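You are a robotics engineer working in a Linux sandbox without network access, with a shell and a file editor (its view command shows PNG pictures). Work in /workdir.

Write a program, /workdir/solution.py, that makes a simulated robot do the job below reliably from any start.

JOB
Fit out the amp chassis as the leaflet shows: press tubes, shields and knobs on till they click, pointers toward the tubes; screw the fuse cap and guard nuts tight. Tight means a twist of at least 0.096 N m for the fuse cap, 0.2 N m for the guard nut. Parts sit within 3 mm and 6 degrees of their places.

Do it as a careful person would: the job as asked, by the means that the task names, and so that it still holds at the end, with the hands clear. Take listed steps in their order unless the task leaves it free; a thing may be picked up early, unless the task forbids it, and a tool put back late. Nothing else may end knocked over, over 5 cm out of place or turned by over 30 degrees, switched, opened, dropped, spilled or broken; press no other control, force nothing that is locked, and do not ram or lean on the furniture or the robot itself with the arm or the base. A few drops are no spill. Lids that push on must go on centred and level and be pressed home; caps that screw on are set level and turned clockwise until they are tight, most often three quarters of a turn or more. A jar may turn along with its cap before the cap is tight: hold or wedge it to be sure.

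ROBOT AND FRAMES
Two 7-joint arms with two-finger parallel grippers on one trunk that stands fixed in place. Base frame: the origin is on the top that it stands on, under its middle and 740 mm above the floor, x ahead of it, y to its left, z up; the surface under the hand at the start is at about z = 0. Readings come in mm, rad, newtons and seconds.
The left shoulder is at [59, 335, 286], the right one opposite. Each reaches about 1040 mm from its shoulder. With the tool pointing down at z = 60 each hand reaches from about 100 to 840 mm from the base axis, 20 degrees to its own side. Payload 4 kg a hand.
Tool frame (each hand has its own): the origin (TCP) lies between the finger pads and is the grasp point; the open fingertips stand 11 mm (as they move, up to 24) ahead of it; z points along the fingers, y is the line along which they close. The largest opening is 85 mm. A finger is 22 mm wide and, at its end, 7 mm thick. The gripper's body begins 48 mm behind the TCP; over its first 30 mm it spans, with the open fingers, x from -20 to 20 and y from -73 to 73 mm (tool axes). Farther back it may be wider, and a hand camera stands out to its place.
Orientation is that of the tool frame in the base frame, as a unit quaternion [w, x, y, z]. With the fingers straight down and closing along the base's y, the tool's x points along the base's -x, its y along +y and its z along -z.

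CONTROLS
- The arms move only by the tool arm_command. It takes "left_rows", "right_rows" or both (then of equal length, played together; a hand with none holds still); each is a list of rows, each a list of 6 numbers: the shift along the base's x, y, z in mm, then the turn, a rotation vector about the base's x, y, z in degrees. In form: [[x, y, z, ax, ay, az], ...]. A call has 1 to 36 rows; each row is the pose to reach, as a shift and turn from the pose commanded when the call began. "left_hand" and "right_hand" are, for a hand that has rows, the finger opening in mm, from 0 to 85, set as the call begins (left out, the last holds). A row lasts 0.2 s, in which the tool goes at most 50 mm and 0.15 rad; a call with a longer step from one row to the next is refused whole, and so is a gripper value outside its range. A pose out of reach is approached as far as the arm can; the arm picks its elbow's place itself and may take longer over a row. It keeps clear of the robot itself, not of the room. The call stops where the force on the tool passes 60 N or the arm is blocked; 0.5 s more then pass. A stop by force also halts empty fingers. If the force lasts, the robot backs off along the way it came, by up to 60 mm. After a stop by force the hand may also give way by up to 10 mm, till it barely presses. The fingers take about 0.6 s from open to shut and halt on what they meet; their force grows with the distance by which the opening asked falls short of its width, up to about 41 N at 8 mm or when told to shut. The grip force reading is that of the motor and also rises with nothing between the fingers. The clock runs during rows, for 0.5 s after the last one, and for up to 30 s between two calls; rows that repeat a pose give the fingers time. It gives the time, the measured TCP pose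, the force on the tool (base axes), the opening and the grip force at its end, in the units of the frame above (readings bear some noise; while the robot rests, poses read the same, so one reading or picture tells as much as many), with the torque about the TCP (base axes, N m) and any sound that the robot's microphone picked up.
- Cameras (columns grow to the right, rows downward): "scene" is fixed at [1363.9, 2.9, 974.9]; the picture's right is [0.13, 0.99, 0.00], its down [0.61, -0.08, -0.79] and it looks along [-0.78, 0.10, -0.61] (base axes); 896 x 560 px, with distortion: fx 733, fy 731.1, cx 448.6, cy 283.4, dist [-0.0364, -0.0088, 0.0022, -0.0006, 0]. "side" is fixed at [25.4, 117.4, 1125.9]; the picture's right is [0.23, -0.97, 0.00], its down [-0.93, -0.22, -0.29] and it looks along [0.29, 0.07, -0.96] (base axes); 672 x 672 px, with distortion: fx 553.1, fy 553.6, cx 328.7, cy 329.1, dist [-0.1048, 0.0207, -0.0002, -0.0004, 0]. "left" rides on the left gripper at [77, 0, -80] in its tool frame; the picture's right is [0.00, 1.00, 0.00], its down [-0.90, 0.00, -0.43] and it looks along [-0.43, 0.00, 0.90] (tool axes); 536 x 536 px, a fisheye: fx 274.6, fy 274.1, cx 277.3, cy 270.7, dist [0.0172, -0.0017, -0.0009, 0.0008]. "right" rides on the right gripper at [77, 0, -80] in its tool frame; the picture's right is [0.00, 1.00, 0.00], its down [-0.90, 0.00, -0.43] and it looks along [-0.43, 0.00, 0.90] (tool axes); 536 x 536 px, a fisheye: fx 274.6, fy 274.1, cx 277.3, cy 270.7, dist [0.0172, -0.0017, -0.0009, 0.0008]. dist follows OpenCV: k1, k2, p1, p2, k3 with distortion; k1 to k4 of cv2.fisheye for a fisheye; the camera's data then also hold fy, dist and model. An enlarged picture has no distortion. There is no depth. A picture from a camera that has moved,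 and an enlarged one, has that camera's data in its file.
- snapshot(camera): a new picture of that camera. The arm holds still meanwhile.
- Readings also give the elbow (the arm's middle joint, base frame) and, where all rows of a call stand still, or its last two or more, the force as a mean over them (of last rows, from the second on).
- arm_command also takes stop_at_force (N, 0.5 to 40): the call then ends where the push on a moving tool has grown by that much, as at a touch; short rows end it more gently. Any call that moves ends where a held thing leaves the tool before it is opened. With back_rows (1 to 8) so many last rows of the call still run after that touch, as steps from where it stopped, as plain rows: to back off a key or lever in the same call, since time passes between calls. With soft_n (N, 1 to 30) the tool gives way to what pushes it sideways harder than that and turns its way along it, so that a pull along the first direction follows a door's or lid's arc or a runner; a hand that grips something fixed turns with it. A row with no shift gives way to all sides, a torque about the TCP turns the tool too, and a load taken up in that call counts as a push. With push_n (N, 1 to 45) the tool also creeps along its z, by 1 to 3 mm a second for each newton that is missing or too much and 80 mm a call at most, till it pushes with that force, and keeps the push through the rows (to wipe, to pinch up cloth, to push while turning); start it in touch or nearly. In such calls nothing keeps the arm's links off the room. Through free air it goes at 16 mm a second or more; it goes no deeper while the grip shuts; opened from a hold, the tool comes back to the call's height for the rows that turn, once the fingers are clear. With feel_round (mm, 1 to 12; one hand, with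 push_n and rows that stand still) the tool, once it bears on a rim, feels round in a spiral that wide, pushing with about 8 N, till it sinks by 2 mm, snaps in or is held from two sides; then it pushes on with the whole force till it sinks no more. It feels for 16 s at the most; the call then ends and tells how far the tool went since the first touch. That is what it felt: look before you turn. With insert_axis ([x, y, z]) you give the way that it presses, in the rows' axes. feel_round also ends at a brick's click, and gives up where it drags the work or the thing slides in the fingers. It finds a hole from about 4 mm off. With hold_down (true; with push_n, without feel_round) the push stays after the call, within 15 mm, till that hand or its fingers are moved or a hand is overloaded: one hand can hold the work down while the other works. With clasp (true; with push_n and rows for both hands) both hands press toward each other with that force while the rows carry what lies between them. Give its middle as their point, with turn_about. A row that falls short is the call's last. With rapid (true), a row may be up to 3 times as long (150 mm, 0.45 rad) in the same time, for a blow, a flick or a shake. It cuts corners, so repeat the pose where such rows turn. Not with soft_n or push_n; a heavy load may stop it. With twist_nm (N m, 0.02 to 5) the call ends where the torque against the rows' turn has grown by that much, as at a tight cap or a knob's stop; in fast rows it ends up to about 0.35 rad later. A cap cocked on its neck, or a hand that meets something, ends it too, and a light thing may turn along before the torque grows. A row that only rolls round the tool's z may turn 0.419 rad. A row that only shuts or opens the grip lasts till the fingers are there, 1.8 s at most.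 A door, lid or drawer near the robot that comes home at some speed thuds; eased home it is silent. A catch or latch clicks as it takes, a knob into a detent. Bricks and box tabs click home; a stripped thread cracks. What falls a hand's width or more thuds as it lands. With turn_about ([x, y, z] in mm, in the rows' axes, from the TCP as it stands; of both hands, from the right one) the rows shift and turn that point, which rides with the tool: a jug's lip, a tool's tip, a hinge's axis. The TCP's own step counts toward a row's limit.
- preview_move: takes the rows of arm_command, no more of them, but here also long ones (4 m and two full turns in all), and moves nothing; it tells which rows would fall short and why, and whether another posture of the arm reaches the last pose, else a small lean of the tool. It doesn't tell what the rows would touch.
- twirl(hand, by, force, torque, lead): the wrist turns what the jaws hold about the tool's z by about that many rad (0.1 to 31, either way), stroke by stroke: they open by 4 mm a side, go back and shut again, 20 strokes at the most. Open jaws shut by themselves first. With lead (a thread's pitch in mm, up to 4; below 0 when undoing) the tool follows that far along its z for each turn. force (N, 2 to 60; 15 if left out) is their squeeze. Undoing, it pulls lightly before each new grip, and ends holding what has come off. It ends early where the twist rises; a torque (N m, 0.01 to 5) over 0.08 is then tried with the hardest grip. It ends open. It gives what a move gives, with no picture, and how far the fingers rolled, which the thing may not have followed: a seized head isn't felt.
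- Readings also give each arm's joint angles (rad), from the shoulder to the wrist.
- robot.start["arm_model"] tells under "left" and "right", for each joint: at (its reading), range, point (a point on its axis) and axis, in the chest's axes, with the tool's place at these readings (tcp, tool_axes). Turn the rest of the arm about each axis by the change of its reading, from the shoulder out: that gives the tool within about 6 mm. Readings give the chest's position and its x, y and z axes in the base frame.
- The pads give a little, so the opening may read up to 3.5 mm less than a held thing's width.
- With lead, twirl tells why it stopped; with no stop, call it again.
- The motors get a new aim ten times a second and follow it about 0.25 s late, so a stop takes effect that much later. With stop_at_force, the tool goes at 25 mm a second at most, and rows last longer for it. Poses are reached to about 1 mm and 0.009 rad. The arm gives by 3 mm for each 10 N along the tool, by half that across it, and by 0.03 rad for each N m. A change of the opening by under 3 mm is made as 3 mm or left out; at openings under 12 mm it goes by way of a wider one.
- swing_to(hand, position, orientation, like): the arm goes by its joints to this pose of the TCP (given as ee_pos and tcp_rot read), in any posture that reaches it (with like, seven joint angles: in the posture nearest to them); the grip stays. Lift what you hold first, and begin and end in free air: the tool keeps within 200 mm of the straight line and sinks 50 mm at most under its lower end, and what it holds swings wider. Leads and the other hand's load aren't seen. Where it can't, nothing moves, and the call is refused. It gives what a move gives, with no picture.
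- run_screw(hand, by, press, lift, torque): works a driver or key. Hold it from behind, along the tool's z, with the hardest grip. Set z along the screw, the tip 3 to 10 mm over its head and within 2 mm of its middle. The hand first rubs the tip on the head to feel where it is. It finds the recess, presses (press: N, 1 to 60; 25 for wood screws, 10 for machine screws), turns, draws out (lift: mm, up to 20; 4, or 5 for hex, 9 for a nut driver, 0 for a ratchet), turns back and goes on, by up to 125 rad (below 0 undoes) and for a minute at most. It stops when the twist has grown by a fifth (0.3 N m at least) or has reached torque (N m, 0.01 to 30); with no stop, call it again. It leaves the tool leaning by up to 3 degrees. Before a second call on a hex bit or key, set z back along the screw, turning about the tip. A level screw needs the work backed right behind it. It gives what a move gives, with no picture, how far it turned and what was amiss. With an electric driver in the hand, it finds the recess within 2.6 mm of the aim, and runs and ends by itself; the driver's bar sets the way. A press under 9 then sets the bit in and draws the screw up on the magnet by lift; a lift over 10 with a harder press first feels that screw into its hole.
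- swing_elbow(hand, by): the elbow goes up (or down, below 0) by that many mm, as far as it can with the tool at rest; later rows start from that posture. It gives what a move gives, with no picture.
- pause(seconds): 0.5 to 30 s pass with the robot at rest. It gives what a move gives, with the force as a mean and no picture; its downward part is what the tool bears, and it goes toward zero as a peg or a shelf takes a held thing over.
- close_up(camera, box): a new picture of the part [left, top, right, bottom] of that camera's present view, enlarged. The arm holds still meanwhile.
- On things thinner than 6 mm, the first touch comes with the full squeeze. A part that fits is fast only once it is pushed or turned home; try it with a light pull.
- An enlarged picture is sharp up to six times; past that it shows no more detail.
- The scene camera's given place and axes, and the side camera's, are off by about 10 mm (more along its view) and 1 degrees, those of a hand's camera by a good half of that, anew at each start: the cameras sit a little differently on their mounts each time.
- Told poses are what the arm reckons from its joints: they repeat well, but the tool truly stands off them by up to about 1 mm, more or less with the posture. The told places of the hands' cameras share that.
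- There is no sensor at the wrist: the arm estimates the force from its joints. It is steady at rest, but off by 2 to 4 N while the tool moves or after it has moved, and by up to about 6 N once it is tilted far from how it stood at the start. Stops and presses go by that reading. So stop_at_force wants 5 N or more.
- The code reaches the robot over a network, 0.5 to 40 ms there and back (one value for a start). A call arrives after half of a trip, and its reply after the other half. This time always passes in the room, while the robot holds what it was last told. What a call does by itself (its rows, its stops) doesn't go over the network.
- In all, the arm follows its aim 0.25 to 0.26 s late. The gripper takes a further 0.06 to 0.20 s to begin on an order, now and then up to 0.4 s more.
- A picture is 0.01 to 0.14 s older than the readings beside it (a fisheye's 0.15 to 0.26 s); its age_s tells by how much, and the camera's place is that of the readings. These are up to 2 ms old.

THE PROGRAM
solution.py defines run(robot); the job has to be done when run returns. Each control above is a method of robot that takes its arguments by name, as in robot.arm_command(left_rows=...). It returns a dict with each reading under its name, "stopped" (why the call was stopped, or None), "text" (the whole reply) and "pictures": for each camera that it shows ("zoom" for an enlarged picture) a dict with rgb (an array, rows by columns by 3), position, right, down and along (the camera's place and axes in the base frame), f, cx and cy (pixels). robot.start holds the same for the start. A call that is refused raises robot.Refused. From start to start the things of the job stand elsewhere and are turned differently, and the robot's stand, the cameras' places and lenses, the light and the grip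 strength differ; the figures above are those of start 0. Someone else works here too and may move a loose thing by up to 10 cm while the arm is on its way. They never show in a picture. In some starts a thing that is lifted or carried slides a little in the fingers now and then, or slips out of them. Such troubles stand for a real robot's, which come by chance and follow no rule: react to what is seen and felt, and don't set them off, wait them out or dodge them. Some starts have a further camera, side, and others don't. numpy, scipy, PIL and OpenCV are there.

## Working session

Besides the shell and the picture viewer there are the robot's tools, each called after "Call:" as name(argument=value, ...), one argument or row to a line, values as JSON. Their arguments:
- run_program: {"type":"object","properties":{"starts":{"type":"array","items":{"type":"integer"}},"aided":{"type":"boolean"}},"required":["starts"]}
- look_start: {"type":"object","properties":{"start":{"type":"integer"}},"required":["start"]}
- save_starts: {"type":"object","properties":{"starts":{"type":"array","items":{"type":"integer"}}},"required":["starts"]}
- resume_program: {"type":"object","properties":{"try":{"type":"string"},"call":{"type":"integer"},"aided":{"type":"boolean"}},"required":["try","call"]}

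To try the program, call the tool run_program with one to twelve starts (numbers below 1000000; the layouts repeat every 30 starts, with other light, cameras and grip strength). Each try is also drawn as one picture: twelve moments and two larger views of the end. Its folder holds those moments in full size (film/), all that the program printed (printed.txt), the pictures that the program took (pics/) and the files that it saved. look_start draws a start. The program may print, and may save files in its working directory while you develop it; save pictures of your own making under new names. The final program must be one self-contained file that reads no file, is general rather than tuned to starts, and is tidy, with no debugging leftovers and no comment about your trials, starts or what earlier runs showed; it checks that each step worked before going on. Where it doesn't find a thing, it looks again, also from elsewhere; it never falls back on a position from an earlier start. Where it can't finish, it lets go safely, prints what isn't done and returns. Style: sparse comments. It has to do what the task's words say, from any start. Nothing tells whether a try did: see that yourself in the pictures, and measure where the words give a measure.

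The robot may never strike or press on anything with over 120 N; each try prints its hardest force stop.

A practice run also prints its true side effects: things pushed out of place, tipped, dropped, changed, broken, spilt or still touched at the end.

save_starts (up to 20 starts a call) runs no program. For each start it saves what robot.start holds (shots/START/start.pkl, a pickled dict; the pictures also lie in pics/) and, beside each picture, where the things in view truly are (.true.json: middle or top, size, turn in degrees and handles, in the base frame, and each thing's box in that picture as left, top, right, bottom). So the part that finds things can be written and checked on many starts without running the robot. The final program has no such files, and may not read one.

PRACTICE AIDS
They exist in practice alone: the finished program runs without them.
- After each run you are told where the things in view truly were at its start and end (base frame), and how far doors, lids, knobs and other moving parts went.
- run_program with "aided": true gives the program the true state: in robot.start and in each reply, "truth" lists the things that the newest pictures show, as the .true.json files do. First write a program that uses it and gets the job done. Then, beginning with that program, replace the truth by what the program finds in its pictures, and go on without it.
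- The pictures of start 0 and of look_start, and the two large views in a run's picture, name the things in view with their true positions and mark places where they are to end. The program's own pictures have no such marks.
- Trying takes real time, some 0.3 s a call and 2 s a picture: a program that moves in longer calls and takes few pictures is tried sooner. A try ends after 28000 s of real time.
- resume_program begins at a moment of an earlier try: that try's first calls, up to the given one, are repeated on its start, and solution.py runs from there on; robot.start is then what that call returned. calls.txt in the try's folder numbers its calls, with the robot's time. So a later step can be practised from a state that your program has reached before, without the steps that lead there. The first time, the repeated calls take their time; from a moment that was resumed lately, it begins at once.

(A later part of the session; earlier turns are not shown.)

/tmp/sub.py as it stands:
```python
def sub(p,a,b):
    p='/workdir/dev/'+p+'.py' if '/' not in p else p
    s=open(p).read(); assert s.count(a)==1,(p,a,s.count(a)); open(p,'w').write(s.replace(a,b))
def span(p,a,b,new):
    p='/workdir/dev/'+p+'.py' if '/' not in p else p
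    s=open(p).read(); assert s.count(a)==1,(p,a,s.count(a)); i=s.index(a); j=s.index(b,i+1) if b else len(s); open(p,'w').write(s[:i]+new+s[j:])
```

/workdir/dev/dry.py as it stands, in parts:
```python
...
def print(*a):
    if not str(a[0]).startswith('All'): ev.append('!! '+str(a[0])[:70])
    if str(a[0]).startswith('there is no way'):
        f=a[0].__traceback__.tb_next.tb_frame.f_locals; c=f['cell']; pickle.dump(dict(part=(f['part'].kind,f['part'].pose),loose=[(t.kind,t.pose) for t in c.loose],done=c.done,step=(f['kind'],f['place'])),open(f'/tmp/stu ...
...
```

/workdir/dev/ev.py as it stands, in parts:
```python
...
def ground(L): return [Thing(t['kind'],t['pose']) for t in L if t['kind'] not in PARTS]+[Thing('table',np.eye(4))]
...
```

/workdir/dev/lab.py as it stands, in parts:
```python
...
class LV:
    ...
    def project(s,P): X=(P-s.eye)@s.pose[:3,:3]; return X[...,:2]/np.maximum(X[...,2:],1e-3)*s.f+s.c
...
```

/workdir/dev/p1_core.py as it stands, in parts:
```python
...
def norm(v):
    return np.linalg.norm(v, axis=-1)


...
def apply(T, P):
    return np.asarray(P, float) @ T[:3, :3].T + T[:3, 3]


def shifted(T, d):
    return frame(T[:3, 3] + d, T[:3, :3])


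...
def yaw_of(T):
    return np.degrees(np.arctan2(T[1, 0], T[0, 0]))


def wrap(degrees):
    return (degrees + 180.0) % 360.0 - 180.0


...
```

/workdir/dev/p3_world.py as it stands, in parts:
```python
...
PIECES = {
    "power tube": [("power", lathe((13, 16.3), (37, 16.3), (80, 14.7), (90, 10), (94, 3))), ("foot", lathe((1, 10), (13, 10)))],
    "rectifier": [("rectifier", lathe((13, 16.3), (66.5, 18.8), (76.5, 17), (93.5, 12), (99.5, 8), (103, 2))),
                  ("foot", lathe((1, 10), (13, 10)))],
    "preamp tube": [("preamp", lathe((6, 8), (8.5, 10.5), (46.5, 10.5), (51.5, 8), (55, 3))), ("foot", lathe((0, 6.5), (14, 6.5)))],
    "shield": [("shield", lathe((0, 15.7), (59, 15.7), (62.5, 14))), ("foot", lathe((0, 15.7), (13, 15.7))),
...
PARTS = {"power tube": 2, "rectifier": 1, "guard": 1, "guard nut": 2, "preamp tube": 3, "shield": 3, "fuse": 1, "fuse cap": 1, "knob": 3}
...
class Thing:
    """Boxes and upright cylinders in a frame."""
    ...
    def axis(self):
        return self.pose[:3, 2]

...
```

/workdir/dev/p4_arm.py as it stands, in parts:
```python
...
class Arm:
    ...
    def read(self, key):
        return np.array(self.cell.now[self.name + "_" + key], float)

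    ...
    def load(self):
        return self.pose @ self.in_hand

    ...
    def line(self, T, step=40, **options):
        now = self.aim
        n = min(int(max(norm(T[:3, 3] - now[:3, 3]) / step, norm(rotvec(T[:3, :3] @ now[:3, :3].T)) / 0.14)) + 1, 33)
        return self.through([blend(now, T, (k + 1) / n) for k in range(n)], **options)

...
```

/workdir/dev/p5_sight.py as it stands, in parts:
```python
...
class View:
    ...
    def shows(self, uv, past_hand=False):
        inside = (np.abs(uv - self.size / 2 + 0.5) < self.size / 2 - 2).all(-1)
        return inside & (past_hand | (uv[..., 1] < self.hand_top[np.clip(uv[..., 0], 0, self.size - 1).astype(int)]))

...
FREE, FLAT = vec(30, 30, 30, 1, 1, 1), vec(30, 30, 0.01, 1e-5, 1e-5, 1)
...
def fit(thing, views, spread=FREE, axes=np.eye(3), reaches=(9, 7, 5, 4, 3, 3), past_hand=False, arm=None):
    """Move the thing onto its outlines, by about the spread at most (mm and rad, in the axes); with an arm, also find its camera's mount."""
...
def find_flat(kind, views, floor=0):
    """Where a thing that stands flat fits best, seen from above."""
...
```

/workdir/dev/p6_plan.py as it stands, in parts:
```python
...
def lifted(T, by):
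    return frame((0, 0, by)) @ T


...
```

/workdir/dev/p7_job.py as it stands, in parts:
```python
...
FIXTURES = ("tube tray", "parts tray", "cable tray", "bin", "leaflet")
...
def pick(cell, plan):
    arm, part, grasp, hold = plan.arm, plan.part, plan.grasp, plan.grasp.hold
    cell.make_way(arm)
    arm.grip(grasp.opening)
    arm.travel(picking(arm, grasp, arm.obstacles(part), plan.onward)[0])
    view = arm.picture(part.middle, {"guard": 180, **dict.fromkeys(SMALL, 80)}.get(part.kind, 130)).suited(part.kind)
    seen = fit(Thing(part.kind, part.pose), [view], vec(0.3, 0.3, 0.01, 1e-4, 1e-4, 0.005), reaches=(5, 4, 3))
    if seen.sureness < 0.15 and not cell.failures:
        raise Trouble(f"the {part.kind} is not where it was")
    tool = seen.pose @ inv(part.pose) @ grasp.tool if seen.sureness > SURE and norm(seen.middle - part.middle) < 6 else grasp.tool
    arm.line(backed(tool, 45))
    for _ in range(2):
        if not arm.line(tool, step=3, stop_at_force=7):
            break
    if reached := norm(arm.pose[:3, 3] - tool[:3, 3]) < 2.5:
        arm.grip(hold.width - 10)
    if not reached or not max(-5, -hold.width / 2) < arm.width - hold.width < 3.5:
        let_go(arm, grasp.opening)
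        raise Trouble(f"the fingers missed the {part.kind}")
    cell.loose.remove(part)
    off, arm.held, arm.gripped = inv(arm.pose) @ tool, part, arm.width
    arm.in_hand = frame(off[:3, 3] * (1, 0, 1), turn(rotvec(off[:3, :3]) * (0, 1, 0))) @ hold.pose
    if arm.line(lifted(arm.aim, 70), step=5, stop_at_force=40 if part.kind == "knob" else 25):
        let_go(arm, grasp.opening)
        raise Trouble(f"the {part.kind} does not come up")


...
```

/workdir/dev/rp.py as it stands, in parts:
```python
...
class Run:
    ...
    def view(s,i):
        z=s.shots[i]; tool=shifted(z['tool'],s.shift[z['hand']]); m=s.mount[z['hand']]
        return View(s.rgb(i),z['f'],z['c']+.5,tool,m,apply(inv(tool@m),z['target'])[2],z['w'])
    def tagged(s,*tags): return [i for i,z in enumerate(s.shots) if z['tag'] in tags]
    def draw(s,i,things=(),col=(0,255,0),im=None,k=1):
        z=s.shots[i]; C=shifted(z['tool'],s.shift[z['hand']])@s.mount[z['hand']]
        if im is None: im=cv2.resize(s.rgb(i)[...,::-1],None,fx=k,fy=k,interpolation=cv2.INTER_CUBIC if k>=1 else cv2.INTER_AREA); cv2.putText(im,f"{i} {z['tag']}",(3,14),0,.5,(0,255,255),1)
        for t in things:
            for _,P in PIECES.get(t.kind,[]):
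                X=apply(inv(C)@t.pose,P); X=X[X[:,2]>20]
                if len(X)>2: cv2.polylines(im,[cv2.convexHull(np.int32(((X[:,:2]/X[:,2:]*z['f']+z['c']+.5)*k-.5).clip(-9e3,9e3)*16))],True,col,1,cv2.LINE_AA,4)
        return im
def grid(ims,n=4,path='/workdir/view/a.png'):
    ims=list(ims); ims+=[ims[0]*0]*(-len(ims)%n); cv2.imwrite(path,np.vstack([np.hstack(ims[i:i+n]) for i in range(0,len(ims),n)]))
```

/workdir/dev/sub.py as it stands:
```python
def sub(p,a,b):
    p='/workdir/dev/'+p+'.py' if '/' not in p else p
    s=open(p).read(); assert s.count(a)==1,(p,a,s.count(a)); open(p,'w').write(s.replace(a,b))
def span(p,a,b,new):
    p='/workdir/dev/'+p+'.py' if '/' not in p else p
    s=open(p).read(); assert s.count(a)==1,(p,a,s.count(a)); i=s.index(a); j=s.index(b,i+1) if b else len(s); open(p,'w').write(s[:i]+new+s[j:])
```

```bash
cd /workdir/dev; python3 - <<'E'
exec(open('/workdir/dev/sub.py').read())
sub('p7_job','''    for _ in range(2):
        if not arm.line(tool, step=3, stop_at_force=7):
            break
''','''    # A fuse that lies flat is so thin that the pads have to touch the ground.
    for _ in range(2):
        if not arm.line(lifted(tool, -1.5 * (part.kind == "fuse" and part.axis[2] < 0.5)), step=3, stop_at_force=7):
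            break
''')
E
cat lab.py; cat lab2.py; ls -la ../*.pkl; ls ../runs/020_start200
```

```text
# labels for aided runs: lab.py RUN... -> runs/RUN/labels.pkl
exec(open('/workdir/dev/rp.py').read())
SC=pickle.load(open('/workdir/dev/scenes.pkl','rb')); RUNS=sorted(SC,key=lambda d:int(d.split('start')[1])%30)
NAME={'power tube':'power tube','rectifier tube':'rectifier','preamp tube':'preamp tube','tube shield':'shield','guard nut':'guard nut','fuse cap':'fuse cap','fuse':'fuse','pointer knob':'knob','tube guard':'guard'}
LEN={k:Thing(k,np.eye(4)).high[2] for k in PARTS}; RAD={k:Thing(k,np.eye(4)).high[1] for k in PARTS}; RAD['knob']=16
def centre(k,T): return apply(T,(3*(k=='knob'),0,LEN[k]/2))
def direction(az,tl): return turn(UP,az)@turn((0,1,0),tl)@UP
def at(k,c,R): return frame(c,R)@frame((-3*(k=='knob'),0,-LEN[k]/2))
class LV:
    def __init__(s,R,i):
        z=R.shots[i]; s.R,s.i,s.s,s.f,s.c=R,i,z,z['f'],z['c']; s.tool=shifted(z['tool'],R.shift[z['hand']]); s.mount=R.mount[z['hand']]; s.pose=s.tool@s.mount; s.eye=s.pose[:3,3]; s.path=f'{R.dir}/im/{i}.jpg'
    rgb=property(lambda s:_img(s.path))
    def depth(s,P): return (P-s.eye)@s.pose[:3,2]
    def project(s,P): X=(P-s.eye)@s.pose[:3,:3]; return X[...,:2]/np.maximum(X[...,2:],1e-3)*s.f+s.c
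    def inside(s,uv,m): return ((uv>m)&(uv<535-m)).all(-1)
    def top(s):
        B=hand_balls(round(min(s.s['w'],85))); P=apply(s.tool,B[:,:3]); z=s.depth(P); k=(z>25)&(B[:,0]<40); m=np.ones((536,536),'u1')
        for (x,y),r in zip(s.project(P[k]),(B[k,3]+5)*s.f/z[k]+6):
            if abs(x)<2000 and abs(y)<2000: cv2.circle(m,(int(x),int(y)),int(r),0,-1)
        return np.minimum.accumulate(m,0).sum(0)
    def sees(s,P,block):
        uv=s.project(P); ok=s.inside(uv,0)&(s.depth(P)>20)&(uv[:,1]<s.top[np.clip(uv[:,0],0,535).astype(int)])
        if ok.any():
            L=P[:,None]+unit(s.eye-P)[:,None]*np.minimum(np.linspace(8,330,50)[:,None],norm(s.eye-P)[:,None,None])
            for b in block: ok&=b.distance(L,1).min(1)>0
        return ok
    def crop(s,c,k):
        d=s.depth(c); h=int(min(268,(LEN[k]/2+(22 if k in SMALL else 35)+100*(k=='guard'))*s.f/d)); u,v=np.clip(s.project(c),h,536-h).astype(int)
        return View(np.ascontiguousarray(s.rgb[v-h:v+h,u-h:u+h]),s.f,s.c+.5-(u-h,v-h),s.tool,s.mount,d,s.s['w'],.47 if k in SMALL and d/s.f<.75 else .85)
    def tile(s,things,c,h,n=150):
        uv=s.project(c); z=n/2/(h*s.f/s.depth(c)); M=np.array([[z,0,n/2-z*uv[0]],[0,z,n/2-z*uv[1]]]); im=cv2.warpAffine((255*(s.rgb[...,::-1]/255)**.75).astype('u1'),M,(n,n),flags=cv2.INTER_CUBIC)
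        for k,T in things:
            for l,P in PIECES[k]: cv2.polylines(im,[(cv2.convexHull((s.project(apply(T,P))*z+M[:,2]).astype('f4'))*16).astype('i4')],True,(0,255,255) if l=='foot' else (255,0,255) if l=='top' else (0,255,0),1,cv2.LINE_AA,4)
        return im
@functools.lru_cache(80)
def _img(p): return cv2.imread(p)[...,::-1].copy()
@functools.lru_cache(8)
def _grad(p): g=cv2.GaussianBlur(np.log(_img(p).astype('f4')+12),(0,0),1.2); return [cv2.Sobel(g,-1,1,0)/8,cv2.Sobel(g,-1,0,1)/8]
def escore(k,T,G):
    out=[]
    for v in G:
        g=_grad(v.path); s=w=0
        for l,P in PIECES[k][:1+(k in('knob','guard nut'))]:
            h=cv2.convexHull(v.project(apply(T,P)).astype('f4'))[:,0]; e=np.roll(h,-1,0)-h; L=norm(e); c=np.cumsum(L); t=np.linspace(0,c[-1],60,endpoint=False); i=np.searchsorted(c,t,'right').clip(0,len(h)-1)
            p=h[i]+e[i]*(1-(c[i]-t)/L[i])[:,None]; n=unit(e[i])[:,::-1]*(1,-1); a=np.dstack([cv2.remap(g[j],p.astype('f4')[None],None,cv2.INTER_LINEAR) for j in (0,1)])[0]
            s+=np.sqrt(norm(a[:,:3]*n[:,:1]+a[:,3:]*n[:,1:])).mean()*c[-1]; w+=c[-1]
        out.append(s/w)
    return np.mean(out)
def turns(k,t):
    if k=='guard': return [turn(UP,t['yaw']+90)] if t['tilt']<3 else []
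    if t['tilt']<1.5 or t['tilt']>178.5: return [turn(UP,t['yaw']+(90 if t['tilt']<90 else -90))@turn((1,0,0),180*(t['tilt']>90))]
    out=[]
    for az in range(0,360,5):
        a=direction(az,t['tilt'])
        if k!='knob': out.append(axis_frame(a,a)[:3,:3]); continue
        x=np.cross(a,direction(t['yaw']+90,90))
        if norm(x)>.1: x=unit(x); out.append(tool_frame(a,a,-x*np.sign(x@direction(t['yaw'],90)))[:3,:3])
    if k=='knob' and abs(t['tilt']-90)<8: out+=[axis_frame(UP,direction(az,t['tilt']))[:3,:3]@turn(UP,s) for az in range(0,360,15) for s in range(0,360,15)]
    return out
def setting(R):
    S0=SC[RUNS[int(R.dir.split('start')[1])%30]]; off=R.fixed['chassis'][:3,3]-S0[0]['pose'][:3,3]; F=[]
    for t in S0:
        if t['kind'] not in PARTS:
            T=R.fixed.get(t['kind']); F.append(dict(kind=t['kind'],pose=T if T is not None and norm(T[:2,3]-t['pose'][:2,3])<8 and t['kind'] in('chassis','leaflet') else shifted(t['pose'],off*(1,1,0))))
    block=[Thing(t['kind'],t['pose']) for t in F if t['kind'] in('chassis','leaflet')]+[Thing('trunk',np.eye(4))]+[Thing('c',frame((59,y,0)),[post(0,330,46)]) for y in(-335,335)]
    return S0,F,block
def best_views(V,t,block,n=6):
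    k=t['kind']; P=t['c']+np.vstack([ring(RAD[k]*.6 if k!='guard' else 20,4,4),UP*5]); o=[]
    for v in sorted((v for v in V[slice(*t['span'])] if not v.s['held']),key=lambda v:abs(v.depth(t['c']))/v.f):
        if v.depth(t['c'])>60 and v.depth(t['c'])/v.f<1.5 and v.inside(v.project(t['c']),25) and all(norm(v.eye-w.eye)>30 for w in o) and v.sees(P,block).mean()>.7: o.append(v)
        if len(o)==n: break
    return o
def label(name):
    R=Run(name); S0,F,block=setting(R); V=[LV(R,i) for i in range(len(R.shots))]; out=[]; CH=R.fixed['chassis']
    for j,t0 in enumerate(R.shots[0]['truth']):
        if not (k:=NAME.get(t0['name'])): continue
        tr=[z['truth'][j] if len(z['truth'])==16 else None for z in R.shots]; a=0
        for b in range(1,len(tr)+1):
            if b==len(tr) or not tr[b] or not tr[a] or norm(np.subtract(tr[b]['centre'],tr[a]['centre']))>1.5 or abs(tr[b]['tilt']-tr[a]['tilt'])>2 or (k in('knob','guard') or tr[a]['tilt']>2 and abs(tr[a]['tilt']-90)>8) and abs(wrap(tr[b]['yaw']-tr[a]['yaw']))>3:
                if tr[a]: out.append(dict(kind=k,j=j,span=(a,b),c=np.mean([t['centre'] for t in tr[a:b]],0),tilt=tr[a]['tilt'],yaw=tr[a]['yaw']))
                a=b
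    last={}; res=[]
    for t in out:
        k=t['kind']; t.update(pose=None,s=0,views=[],how='none')
        if t['c'][2]<-20: continue
        G=best_views(V,t,block); t['views']=[v.i for v in G]; Rs=np.array(turns(k,t)); ref=last.get(t['j'])
        if t['span'][0]==0: ref=min((u for u in S0 if u['kind']==k and u['pose'] is not None and not u.get('est') and u['span'][0]==0),key=lambda u:norm(u['c']-t['c']),default=None)
        if not len(Rs): continue
        C=t['C']=[v.crop(t['c'],k) for v in G]
        if len(Rs)==1: r,t['how']=Rs[0],'exact'
        elif ref and ref['pose'] is not None and norm(ref['c']-t['c'])<6 and abs(ref['tilt']-t['tilt'])<4 and (k!='knob' or abs(wrap(ref['yaw']-t['yaw']))<8):
            r=Rs[np.argmin(norm(Rs-ref['pose'][:3,:3]).sum(1) if k=='knob' else norm(Rs[:,:,2]-ref['pose'][:3,2]))]; t['how']='ref'
        elif len(G)>=2:
            P=np.array([Thing(k,at(k,t['c'],r)).middle for r in Rs]); sc=contrast(k,P,Rs,C,2.5)/len(C)
            if k in SMALL:
                top=np.argsort(-sc)[:150]; e=np.array([escore(k,at(k,t['c'],r),G[:4]) for r in Rs[top]]); r=Rs[top[np.argmax(sc[top]+(e-e.mean())/e.mean()*3)]]
            else: r=Rs[sc.argmax()]
            t['how']='search'
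        else: continue
        t['pose']=at(k,t['c'],r); last[t['j']]=t
        if len(C)>=2:
            p=fit(Thing(k,t['pose']),C,vec(2,2,2,1e-4,1e-4,.03 if k not in('knob','guard') else .003),reaches=(5,4,3,3)); t['s']=p.sureness
            if p.sureness>.4 and len(C)>2: res.append(centre(k,p.pose)-t['c'])
    off=np.median(res,0) if len(res)>3 else np.zeros(3); off[2]=np.clip(off[2],-.5,.5)
    for t in out:
        k=t['kind']; C=t.pop('C',[]); t['c0']=t['c']; t['c']=t['c']+off
        if t['pose'] is not None:
            t['pose']=shifted(t['pose'],off)
            if len(C)>=2 and t['s']>.3: p=fit(Thing(k,t['pose']),C,vec(.08,.08,.05,1e-4,1e-4,.02 if k not in('knob','guard') else .002),reaches=(4,3,3)); t['pose'],t['s']=p.pose,p.sureness
    pickle.dump(out,open(R.dir+'/labels.pkl','wb')); print(name,len(V),'off',off,np.std(res,0),collections.Counter(t['how'] for t in out),flush=True)
if __name__=='__main__':
    for a in sys.argv[1:]: label(a)
# second pass: cap direction by its hole, knobs by edges
exec(open('/workdir/dev/lab.py').read().split("if __name__")[0])
from scipy.optimize import minimize
from scipy.spatial import ConvexHull
def pix(v,P): return cv2.remap(v.rgb,v.project(P).astype('f4')[None],None,cv2.INTER_LINEAR)[0].astype('f4')[:,0]
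def hole(T,G):
    s=w=0
    for v in G:
        for z,sg in((0,-1),(23,1)):
            c=sg*unit(v.eye-apply(T,(0,0,z)))@T[:3,2]
            if c>.25:
                a,b=pix(v,apply(T,np.vstack([ring(r,12,z) for r in(1.5,3,4.5)]))),pix(v,apply(T,np.vstack([ring(r,16,z) for r in(8.8,9.8)])))
                s+=-sg*c*(np.log(np.median(b)+5)-np.log(np.median(a)+5)-.15); w+=c
    return s/(w+.01),w
def kscore(T,G):
    out=[]
    for v in G:
        g=_grad(v.path); m=np.zeros((536,536),'u1'); H=[cv2.convexHull(v.project(apply(T,P)).astype('f4')) for _,P in PIECES['knob'][:2]]; s=w=0
        for j,h in enumerate(H):
            h=h[:,0]; e=np.roll(h,-1,0)-h; L=norm(e); c=np.cumsum(L); t=np.linspace(0,c[-1],70,endpoint=False); i=np.searchsorted(c,t,'right').clip(0,len(h)-1)
            p=h[i]+e[i]*(1-(c[i]-t)/L[i])[:,None]; n=unit(e[i])[:,::-1]*(1,-1); o=H[1-j][:,0]; eo=np.roll(o,-1,0)-o; no=unit(eo)[:,::-1]*(1,-1); out_=((p[:,None]-o)*no).sum(-1).max(1)>0
            a=np.dstack([cv2.remap(g[k],p.astype('f4')[None],None,cv2.INTER_LINEAR) for k in (0,1)])[0]; ww=(out_+.15)*c[-1]
            s+=(np.sqrt(norm(a[:,:3]*n[:,:1]+a[:,3:]*n[:,1:]))*ww).sum(); w+=ww.sum()
        out.append(s/w)
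    return np.mean(out)
KP=np.vstack([P for _,P in PIECES['knob']]+[ring(11.5,120,0),ring(11.5,120,12)])
for d in sorted(glob.glob('/workdir/runs/*/labels.pkl')):
    name=d.split('/')[3]; L=pickle.load(open(d,'rb')); R=Run(name)
    for a,t in enumerate(L):
        if t['pose'] is None or t['how']=='exact': continue
        G=[LV(R,i) for i in t['views']]
        if t['kind']=='fuse cap' and abs(t['tilt']-90)<4:
            s,w=hole(t['pose'],G); print(name,a,t['how'],round(s,2),round(w,1))
            if s<0: t['pose']=t['pose']@frame((0,0,23),DOWN)
            if abs(s)<.04 and t['how']=='search': t['pose']=None
        if t['kind']=='knob' and t['how']=='search':
            T0=t['pose']; c=t['c']; best=[]; up={90:(-.553,.833,0),125:(-.2,.795,-.574),124:(-.2,.795,-.574),81:(.988,0,.156)}.get(t['tilt']); S=[T0]
            if up:
                S=[at('knob',c,turn(UP,y)@axis_frame(UP,unit(vec(*up)*(1,sg,1)))[:3,:3].T) for y in range(0,360,6) for sg in(1,-1)]
                if t['tilt']==90: S=[at('knob',c,turn(UP,y)@axis_frame(UP,vec(x,sg*np.sqrt(1-x*x),0))[:3,:3].T) for y in range(0,360,6) for sg in(1,-1) for x in(-.553,-.35,-.2,0,.2,.54)]
                if t['tilt']>100: S=[T for T in S if angle(T[:3,0],T0[:3,0])<40]
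                S=sorted(S,key=lambda T:-kscore(T,G))[:5]
            for T1 in S:
                make=lambda x:nudged(T1,np.r_[x[:3],0,0,x[3]/20],c)
                r=minimize(lambda x:-kscore(make(x),G)*(1-.004*(x[:3]**2*(1,1,2)).sum()),np.zeros(4),method='Nelder-Mead',options=dict(initial_simplex=np.vstack([np.zeros(4),np.eye(4)]),maxfev=120)); best.append((r.fun,tuple(r.x),make(r.x)))
            f,x,t['pose']=min(best,key=lambda b:b[0]); print(name,a,'knob',t['tilt'],np.array(x),round(kscore(T0,G),3),round(-f,3),'up',t['pose'][2,:3]*100,'low',apply(t['pose'],KP)[:,2].min().round(1))
    pickle.dump(L,open(d.replace('labels','labels2'),'wb'))
-rw-r--r-- 1 agent agent 239457904 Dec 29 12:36 ../data_a.pkl
-rw-r--r-- 1 agent agent    331106 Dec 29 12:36 ../data_a_hard.pkl
-rw-r--r-- 1 agent agent 426470653 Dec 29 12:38 ../data_b.pkl
-rw-r--r-- 1 agent agent    531275 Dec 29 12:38 ../data_b_hard.pkl
-rw-r--r-- 1 agent agent   1528470 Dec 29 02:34 ../net0.pkl
-rw-r--r-- 1 agent agent   1528470 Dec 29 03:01 ../net1.pkl
-rw-r--r-- 1 agent agent   1528762 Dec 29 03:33 ../net1b.pkl
-rw-r--r-- 1 agent agent   1528762 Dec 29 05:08 ../net2.pkl
-rw-r--r-- 1 agent agent   1528762 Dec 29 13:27 ../net3.pkl
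-rw-r--r-- 1 agent agent  35795416 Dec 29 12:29 ../sprites1.pkl
-rw-r--r-- 1 agent agent  36156331 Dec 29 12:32 ../sprites2.pkl
calls.txt
film
film.png
im
labels.pkl
labels2.pkl
log.txt
pics
printed.txt
shots.pkl
solution.py
```

```bash
cd /workdir/dev; cat > fx.py <<'E'
# fixtures on saved surveys: fx.py [run globs]
exec(open('/workdir/dev/rp.py').read())
SC=pickle.load(open('/workdir/dev/scenes.pkl','rb')); RUNS=sorted(SC,key=lambda d:int(d.split('start')[1])%30)
def ref(R):
    S0=SC[RUNS[int(R.dir.split('start')[1])%30]]; off=R.fixed['chassis'][:3,3]-S0[0]['pose'][:3,3]
    return {t['kind']:shifted(t['pose'],off*(1,1,0)) for t in S0 if t['kind'] not in PARTS}
def runs(pats=('015*','017*','020*')):
    for d in sorted(sum((glob.glob(f'/workdir/runs/{p}/shots.pkl') for p in pats),[])): yield Run(d.split('/')[3])
def err(k,T,T0):
    e=wrap(yaw_of(T)-yaw_of(T0)); return f"{norm(T[:2,3]-T0[:2,3]):3.0f}/{e if k=='tube tray' else (e+90)%180-90:4.0f}"
if __name__=='__main__':
  for R in runs(*[sys.argv[1:]]*(len(sys.argv)>1)):
    V=[R.view(i) for i in R.tagged('sweep')[:20]]; F=ref(R); o=[]
    for k in FIXTURES:
        f=find_flat(k,V)
        o.append(f"{k[:5]} "+(f"{err(k,fit(f,V,FLAT,reaches=(20,12,8,5,4)).pose,F[k])} s{f.sureness:.2f}" if f else 'none'))
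    print(R.dir[14:].ljust(13),*o,sep=' | ',flush=True)
E
cp ../net3.pkl ../net3a.pkl; tail -1 ../train3.log; time NET=net3a.pkl python3 fx.py
```

```text
8999 2766 401.9 21.5 65.0 21.1 23.7 19.1 37.4 11.9 10.7 10.2 28.0 11.8 15.4 14.4 12.2 30.0 17.6 17.5 7.8 26.6
015_start1    | tube    2/   0 s0.48 | parts   1/   0 s0.51 | cable   3/   0 s0.40 | bin   4/   0 s0.13 | leafl   1/   0 s0.41
015_start2    | tube    1/  -0 s0.45 | parts   1/  -0 s0.60 | cable   1/  -0 s0.33 | bin   1/  -1 s0.20 | leafl   1/   0 s0.38
015_start4    | tube    1/   0 s0.51 | parts   1/  -0 s0.51 | cable   2/   0 s0.48 | bin   4/   0 s0.14 | leafl   2/  -0 s0.44
015_start5    | tube    1/  -0 s0.39 | parts   1/  -0 s0.34 | cable   2/  -0 s0.40 | bin   4/   0 s0.15 | leafl   2/  -0 s0.42
017_start1    | tube    2/   0 s0.43 | parts   1/  -0 s0.54 | cable   3/   0 s0.39 | bin   3/  -0 s0.16 | leafl   2/  -0 s0.41
017_start10   | tube    1/   0 s0.44 | parts   1/   0 s0.49 | cable   2/   0 s0.26 | bin   3/   0 s0.14 | leafl   1/  -0 s0.44
017_start2    | tube    1/   0 s0.43 | parts   1/  -0 s0.63 | cable   1/  -0 s0.30 | bin   1/  -1 s0.17 | leafl   1/  -0 s0.38
017_start3    | tube    0/  -0 s0.40 | parts   0/  -0 s0.60 | cable   1/  -0 s0.32 | bin   2/   0 s0.14 | leafl   2/  -0 s0.38
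017_start4    | tube    1/   0 s0.51 | parts   1/  -0 s0.50 | cable   2/   0 s0.39 | bin   4/   0 s0.14 | leafl   1/  -0 s0.45
017_start5    | tube    1/  -0 s0.33 | parts   1/  -0 s0.39 | cable   2/  -0 s0.33 | bin   4/   1 s0.14 | leafl   1/  -0 s0.39
017_start6    | tube    1/  -0 s0.48 | parts   2/   0 s0.46 | cable   1/   0 s0.29 | bin   5/  -0 s0.15 | leafl   1/  -0 s0.39
017_start7    | tube    0/   0 s0.44 | parts   1/  -0 s0.52 | cable   1/  -0 s0.31 | bin   2/   0 s0.17 | leafl   2/  -0 s0.34
017_start8    | tube    1/  -0 s0.39 | parts   1/  -0 s0.51 | cable   2/  -0 s0.31 | bin   2/   0 s0.18 | leafl   1/  -0 s0.33
017_start9    | tube    0/   0 s0.43 | parts   0/  -0 s0.59 | cable   2/  -0 s0.42 | bin   0/  -0 s0.15 | leafl   2/   0 s0.34
020_start200  | tube    0/  -0 s0.51 | parts   1/   0 s0.50 | cable   1/  -0 s0.39 | bin   2/  -0 s0.15 | leafl   0/   0 s0.39
020_start202  | tube    1/   0 s0.43 | parts   0/   0 s0.53 | cable   1/   0 s0.40 | bin   3/  -1 s0.17 | leafl   2/  -0 s0.42
020_start204  | tube    1/   0 s0.46 | parts   1/  -0 s0.44 | cable   1/  -0 s0.38 | bin   1/  -0 s0.12 | leafl   1/  -0 s0.36
020_start205  | tube    0/   0 s0.37 | parts   1/   0 s0.46 | cable   2/  -0 s0.33 | bin   2/   0 s0.14 | leafl   1/  -0 s0.38
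020_start207  | tube    1/  -0 s0.45 | parts   0/  -0 s0.57 | cable   1/  -0 s0.33 | bin   5/  -0 s0.14 | leafl   0/  -0 s0.41
020_start208  | tube    1/   0 s0.46 | parts   1/   0 s0.40 | cable   2/   0 s0.37 | bin   3/  -0 s0.12 | leafl   1/  -0 s0.29
020_start210  | tube    1/   0 s0.42 | parts   1/   0 s0.43 | cable   3/  -0 s0.30 | bin   2/   0 s0.21 | leafl   2/   0 s0.33
020_start213  | tube    0/  -0 s0.37 | parts   0/  -0 s0.44 | cable   2/  -0 s0.32 | bin   2/   0 s0.13 | leafl   2/  -0 s0.30
020_start215  | tube    1/   0 s0.41 | parts   1/   0 s0.57 | cable   2/   0 s0.35 | bin   3/   1 s0.18 | leafl   2/  -0 s0.40
020_start218  | tube    1/   1 s0.46 | parts   1/  -0 s0.45 | cable   3/   0 s0.35 | bin   2/   0 s0.14 | leafl   1/   0 s0.42
real	4m1.090s
user	2m25.025s
sys	0m0.816s
```

```bash
cd /workdir/dev; time NET=net2.pkl python3 fx.py '020*' '017_start[1-5]'
```

```text
017_start1    | tube    2/   0 s0.51 | parts   1/  -0 s0.55 | cable   3/   0 s0.46 | bin   3/  -0 s0.06 | leafl   1/  -0 s0.48
017_start2    | tube    1/   0 s0.51 | parts   1/  -0 s0.60 | cable   1/   0 s0.39 | bin   1/  -0 s0.06 | leafl   1/  -0 s0.46
017_start3    | tube    0/   0 s0.48 | parts   0/  -0 s0.63 | cable   1/   0 s0.44 | bin   0/   1 s0.05 | leafl   1/   0 s0.49
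017_start4    | tube    1/   0 s0.59 | parts   1/  -0 s0.52 | cable   1/   0 s0.54 | bin   4/   0 s0.09 | leafl   1/  -0 s0.52
017_start5    | tube    1/  -0 s0.39 | parts   1/  -0 s0.39 | cable   2/  -0 s0.43 | bin   3/   0 s0.06 | leafl   1/  -0 s0.45
020_start200  | tube    0/  -0 s0.60 | parts   1/   0 s0.53 | cable   1/  -0 s0.50 | bin   1/   0 s0.09 | leafl   0/   0 s0.47
020_start202  | tube    1/   0 s0.51 | parts   0/   0 s0.55 | cable   1/   0 s0.52 | bin   2/  -0 s0.05 | leafl   1/  -0 s0.54
020_start204  | tube    1/  -0 s0.57 | parts   1/  -0 s0.47 | cable   1/   0 s0.46 | bin   1/  -0 s0.06 | leafl   2/  -0 s0.48
020_start205  | tube    0/  -0 s0.45 | parts 753/ -83 s0.03 | cable   1/  -0 s0.44 | bin   2/   0 s0.05 | leafl   1/   0 s0.47
020_start207  | tube    1/  -0 s0.51 | parts   0/  -0 s0.54 | cable   2/  -0 s0.40 | bin   5/   0 s0.06 | leafl   1/  -0 s0.41
020_start208  | tube    1/   0 s0.53 | parts   1/   0 s0.43 | cable   1/   0 s0.44 | bin   2/   0 s0.05 | leafl   2/   0 s0.49
020_start210  | tube    1/   0 s0.48 | parts   0/  -0 s0.44 | cable   2/   0 s0.46 | bin   1/  -0 s0.07 | leafl   1/   0 s0.41
020_start213  | tube    0/  -0 s0.46 | parts   0/  -0 s0.45 | cable   1/  -0 s0.42 | bin   2/   0 s0.04 | leafl   2/   0 s0.38
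020_start215  | tube    1/   0 s0.50 | parts   1/   0 s0.57 | cable   2/   0 s0.46 | bin   4/   0 s0.07 | leafl   1/   0 s0.52
020_start218  | tube    1/   0 s0.53 | parts   1/  -0 s0.46 | cable   2/   0 s0.44 | bin   2/   0 s0.07 | leafl   2/   0 s0.47
real	2m30.093s
user	1m31.717s
sys	0m0.922s
```

```bash
cd /workdir/dev; cat > /tmp/b.py <<'E'
import os; os.environ['NET']='net3a.pkl'
exec(open('/workdir/dev/fx.py').read().split("if __name__")[0])
R=Run('020_start208'); F=ref(R); b=Thing('bin',F['bin']); ims=[]
for i in R.tagged('sweep')[:20]:
    v=R.view(i)
    if v.shows(v.project(apply(b.pose,PIECES['bin'][0][1]))).mean()>.3:
        im=R.draw(i,[b],k=.7); m=cv2.resize((expit(v.layers['bin'])*255).astype('u1'),im.shape[:2]); ims+=[im,cv2.cvtColor(m,8)]
grid(ims[:12],4)
E
python3 /tmp/b.py
```

```text
(no output)
```

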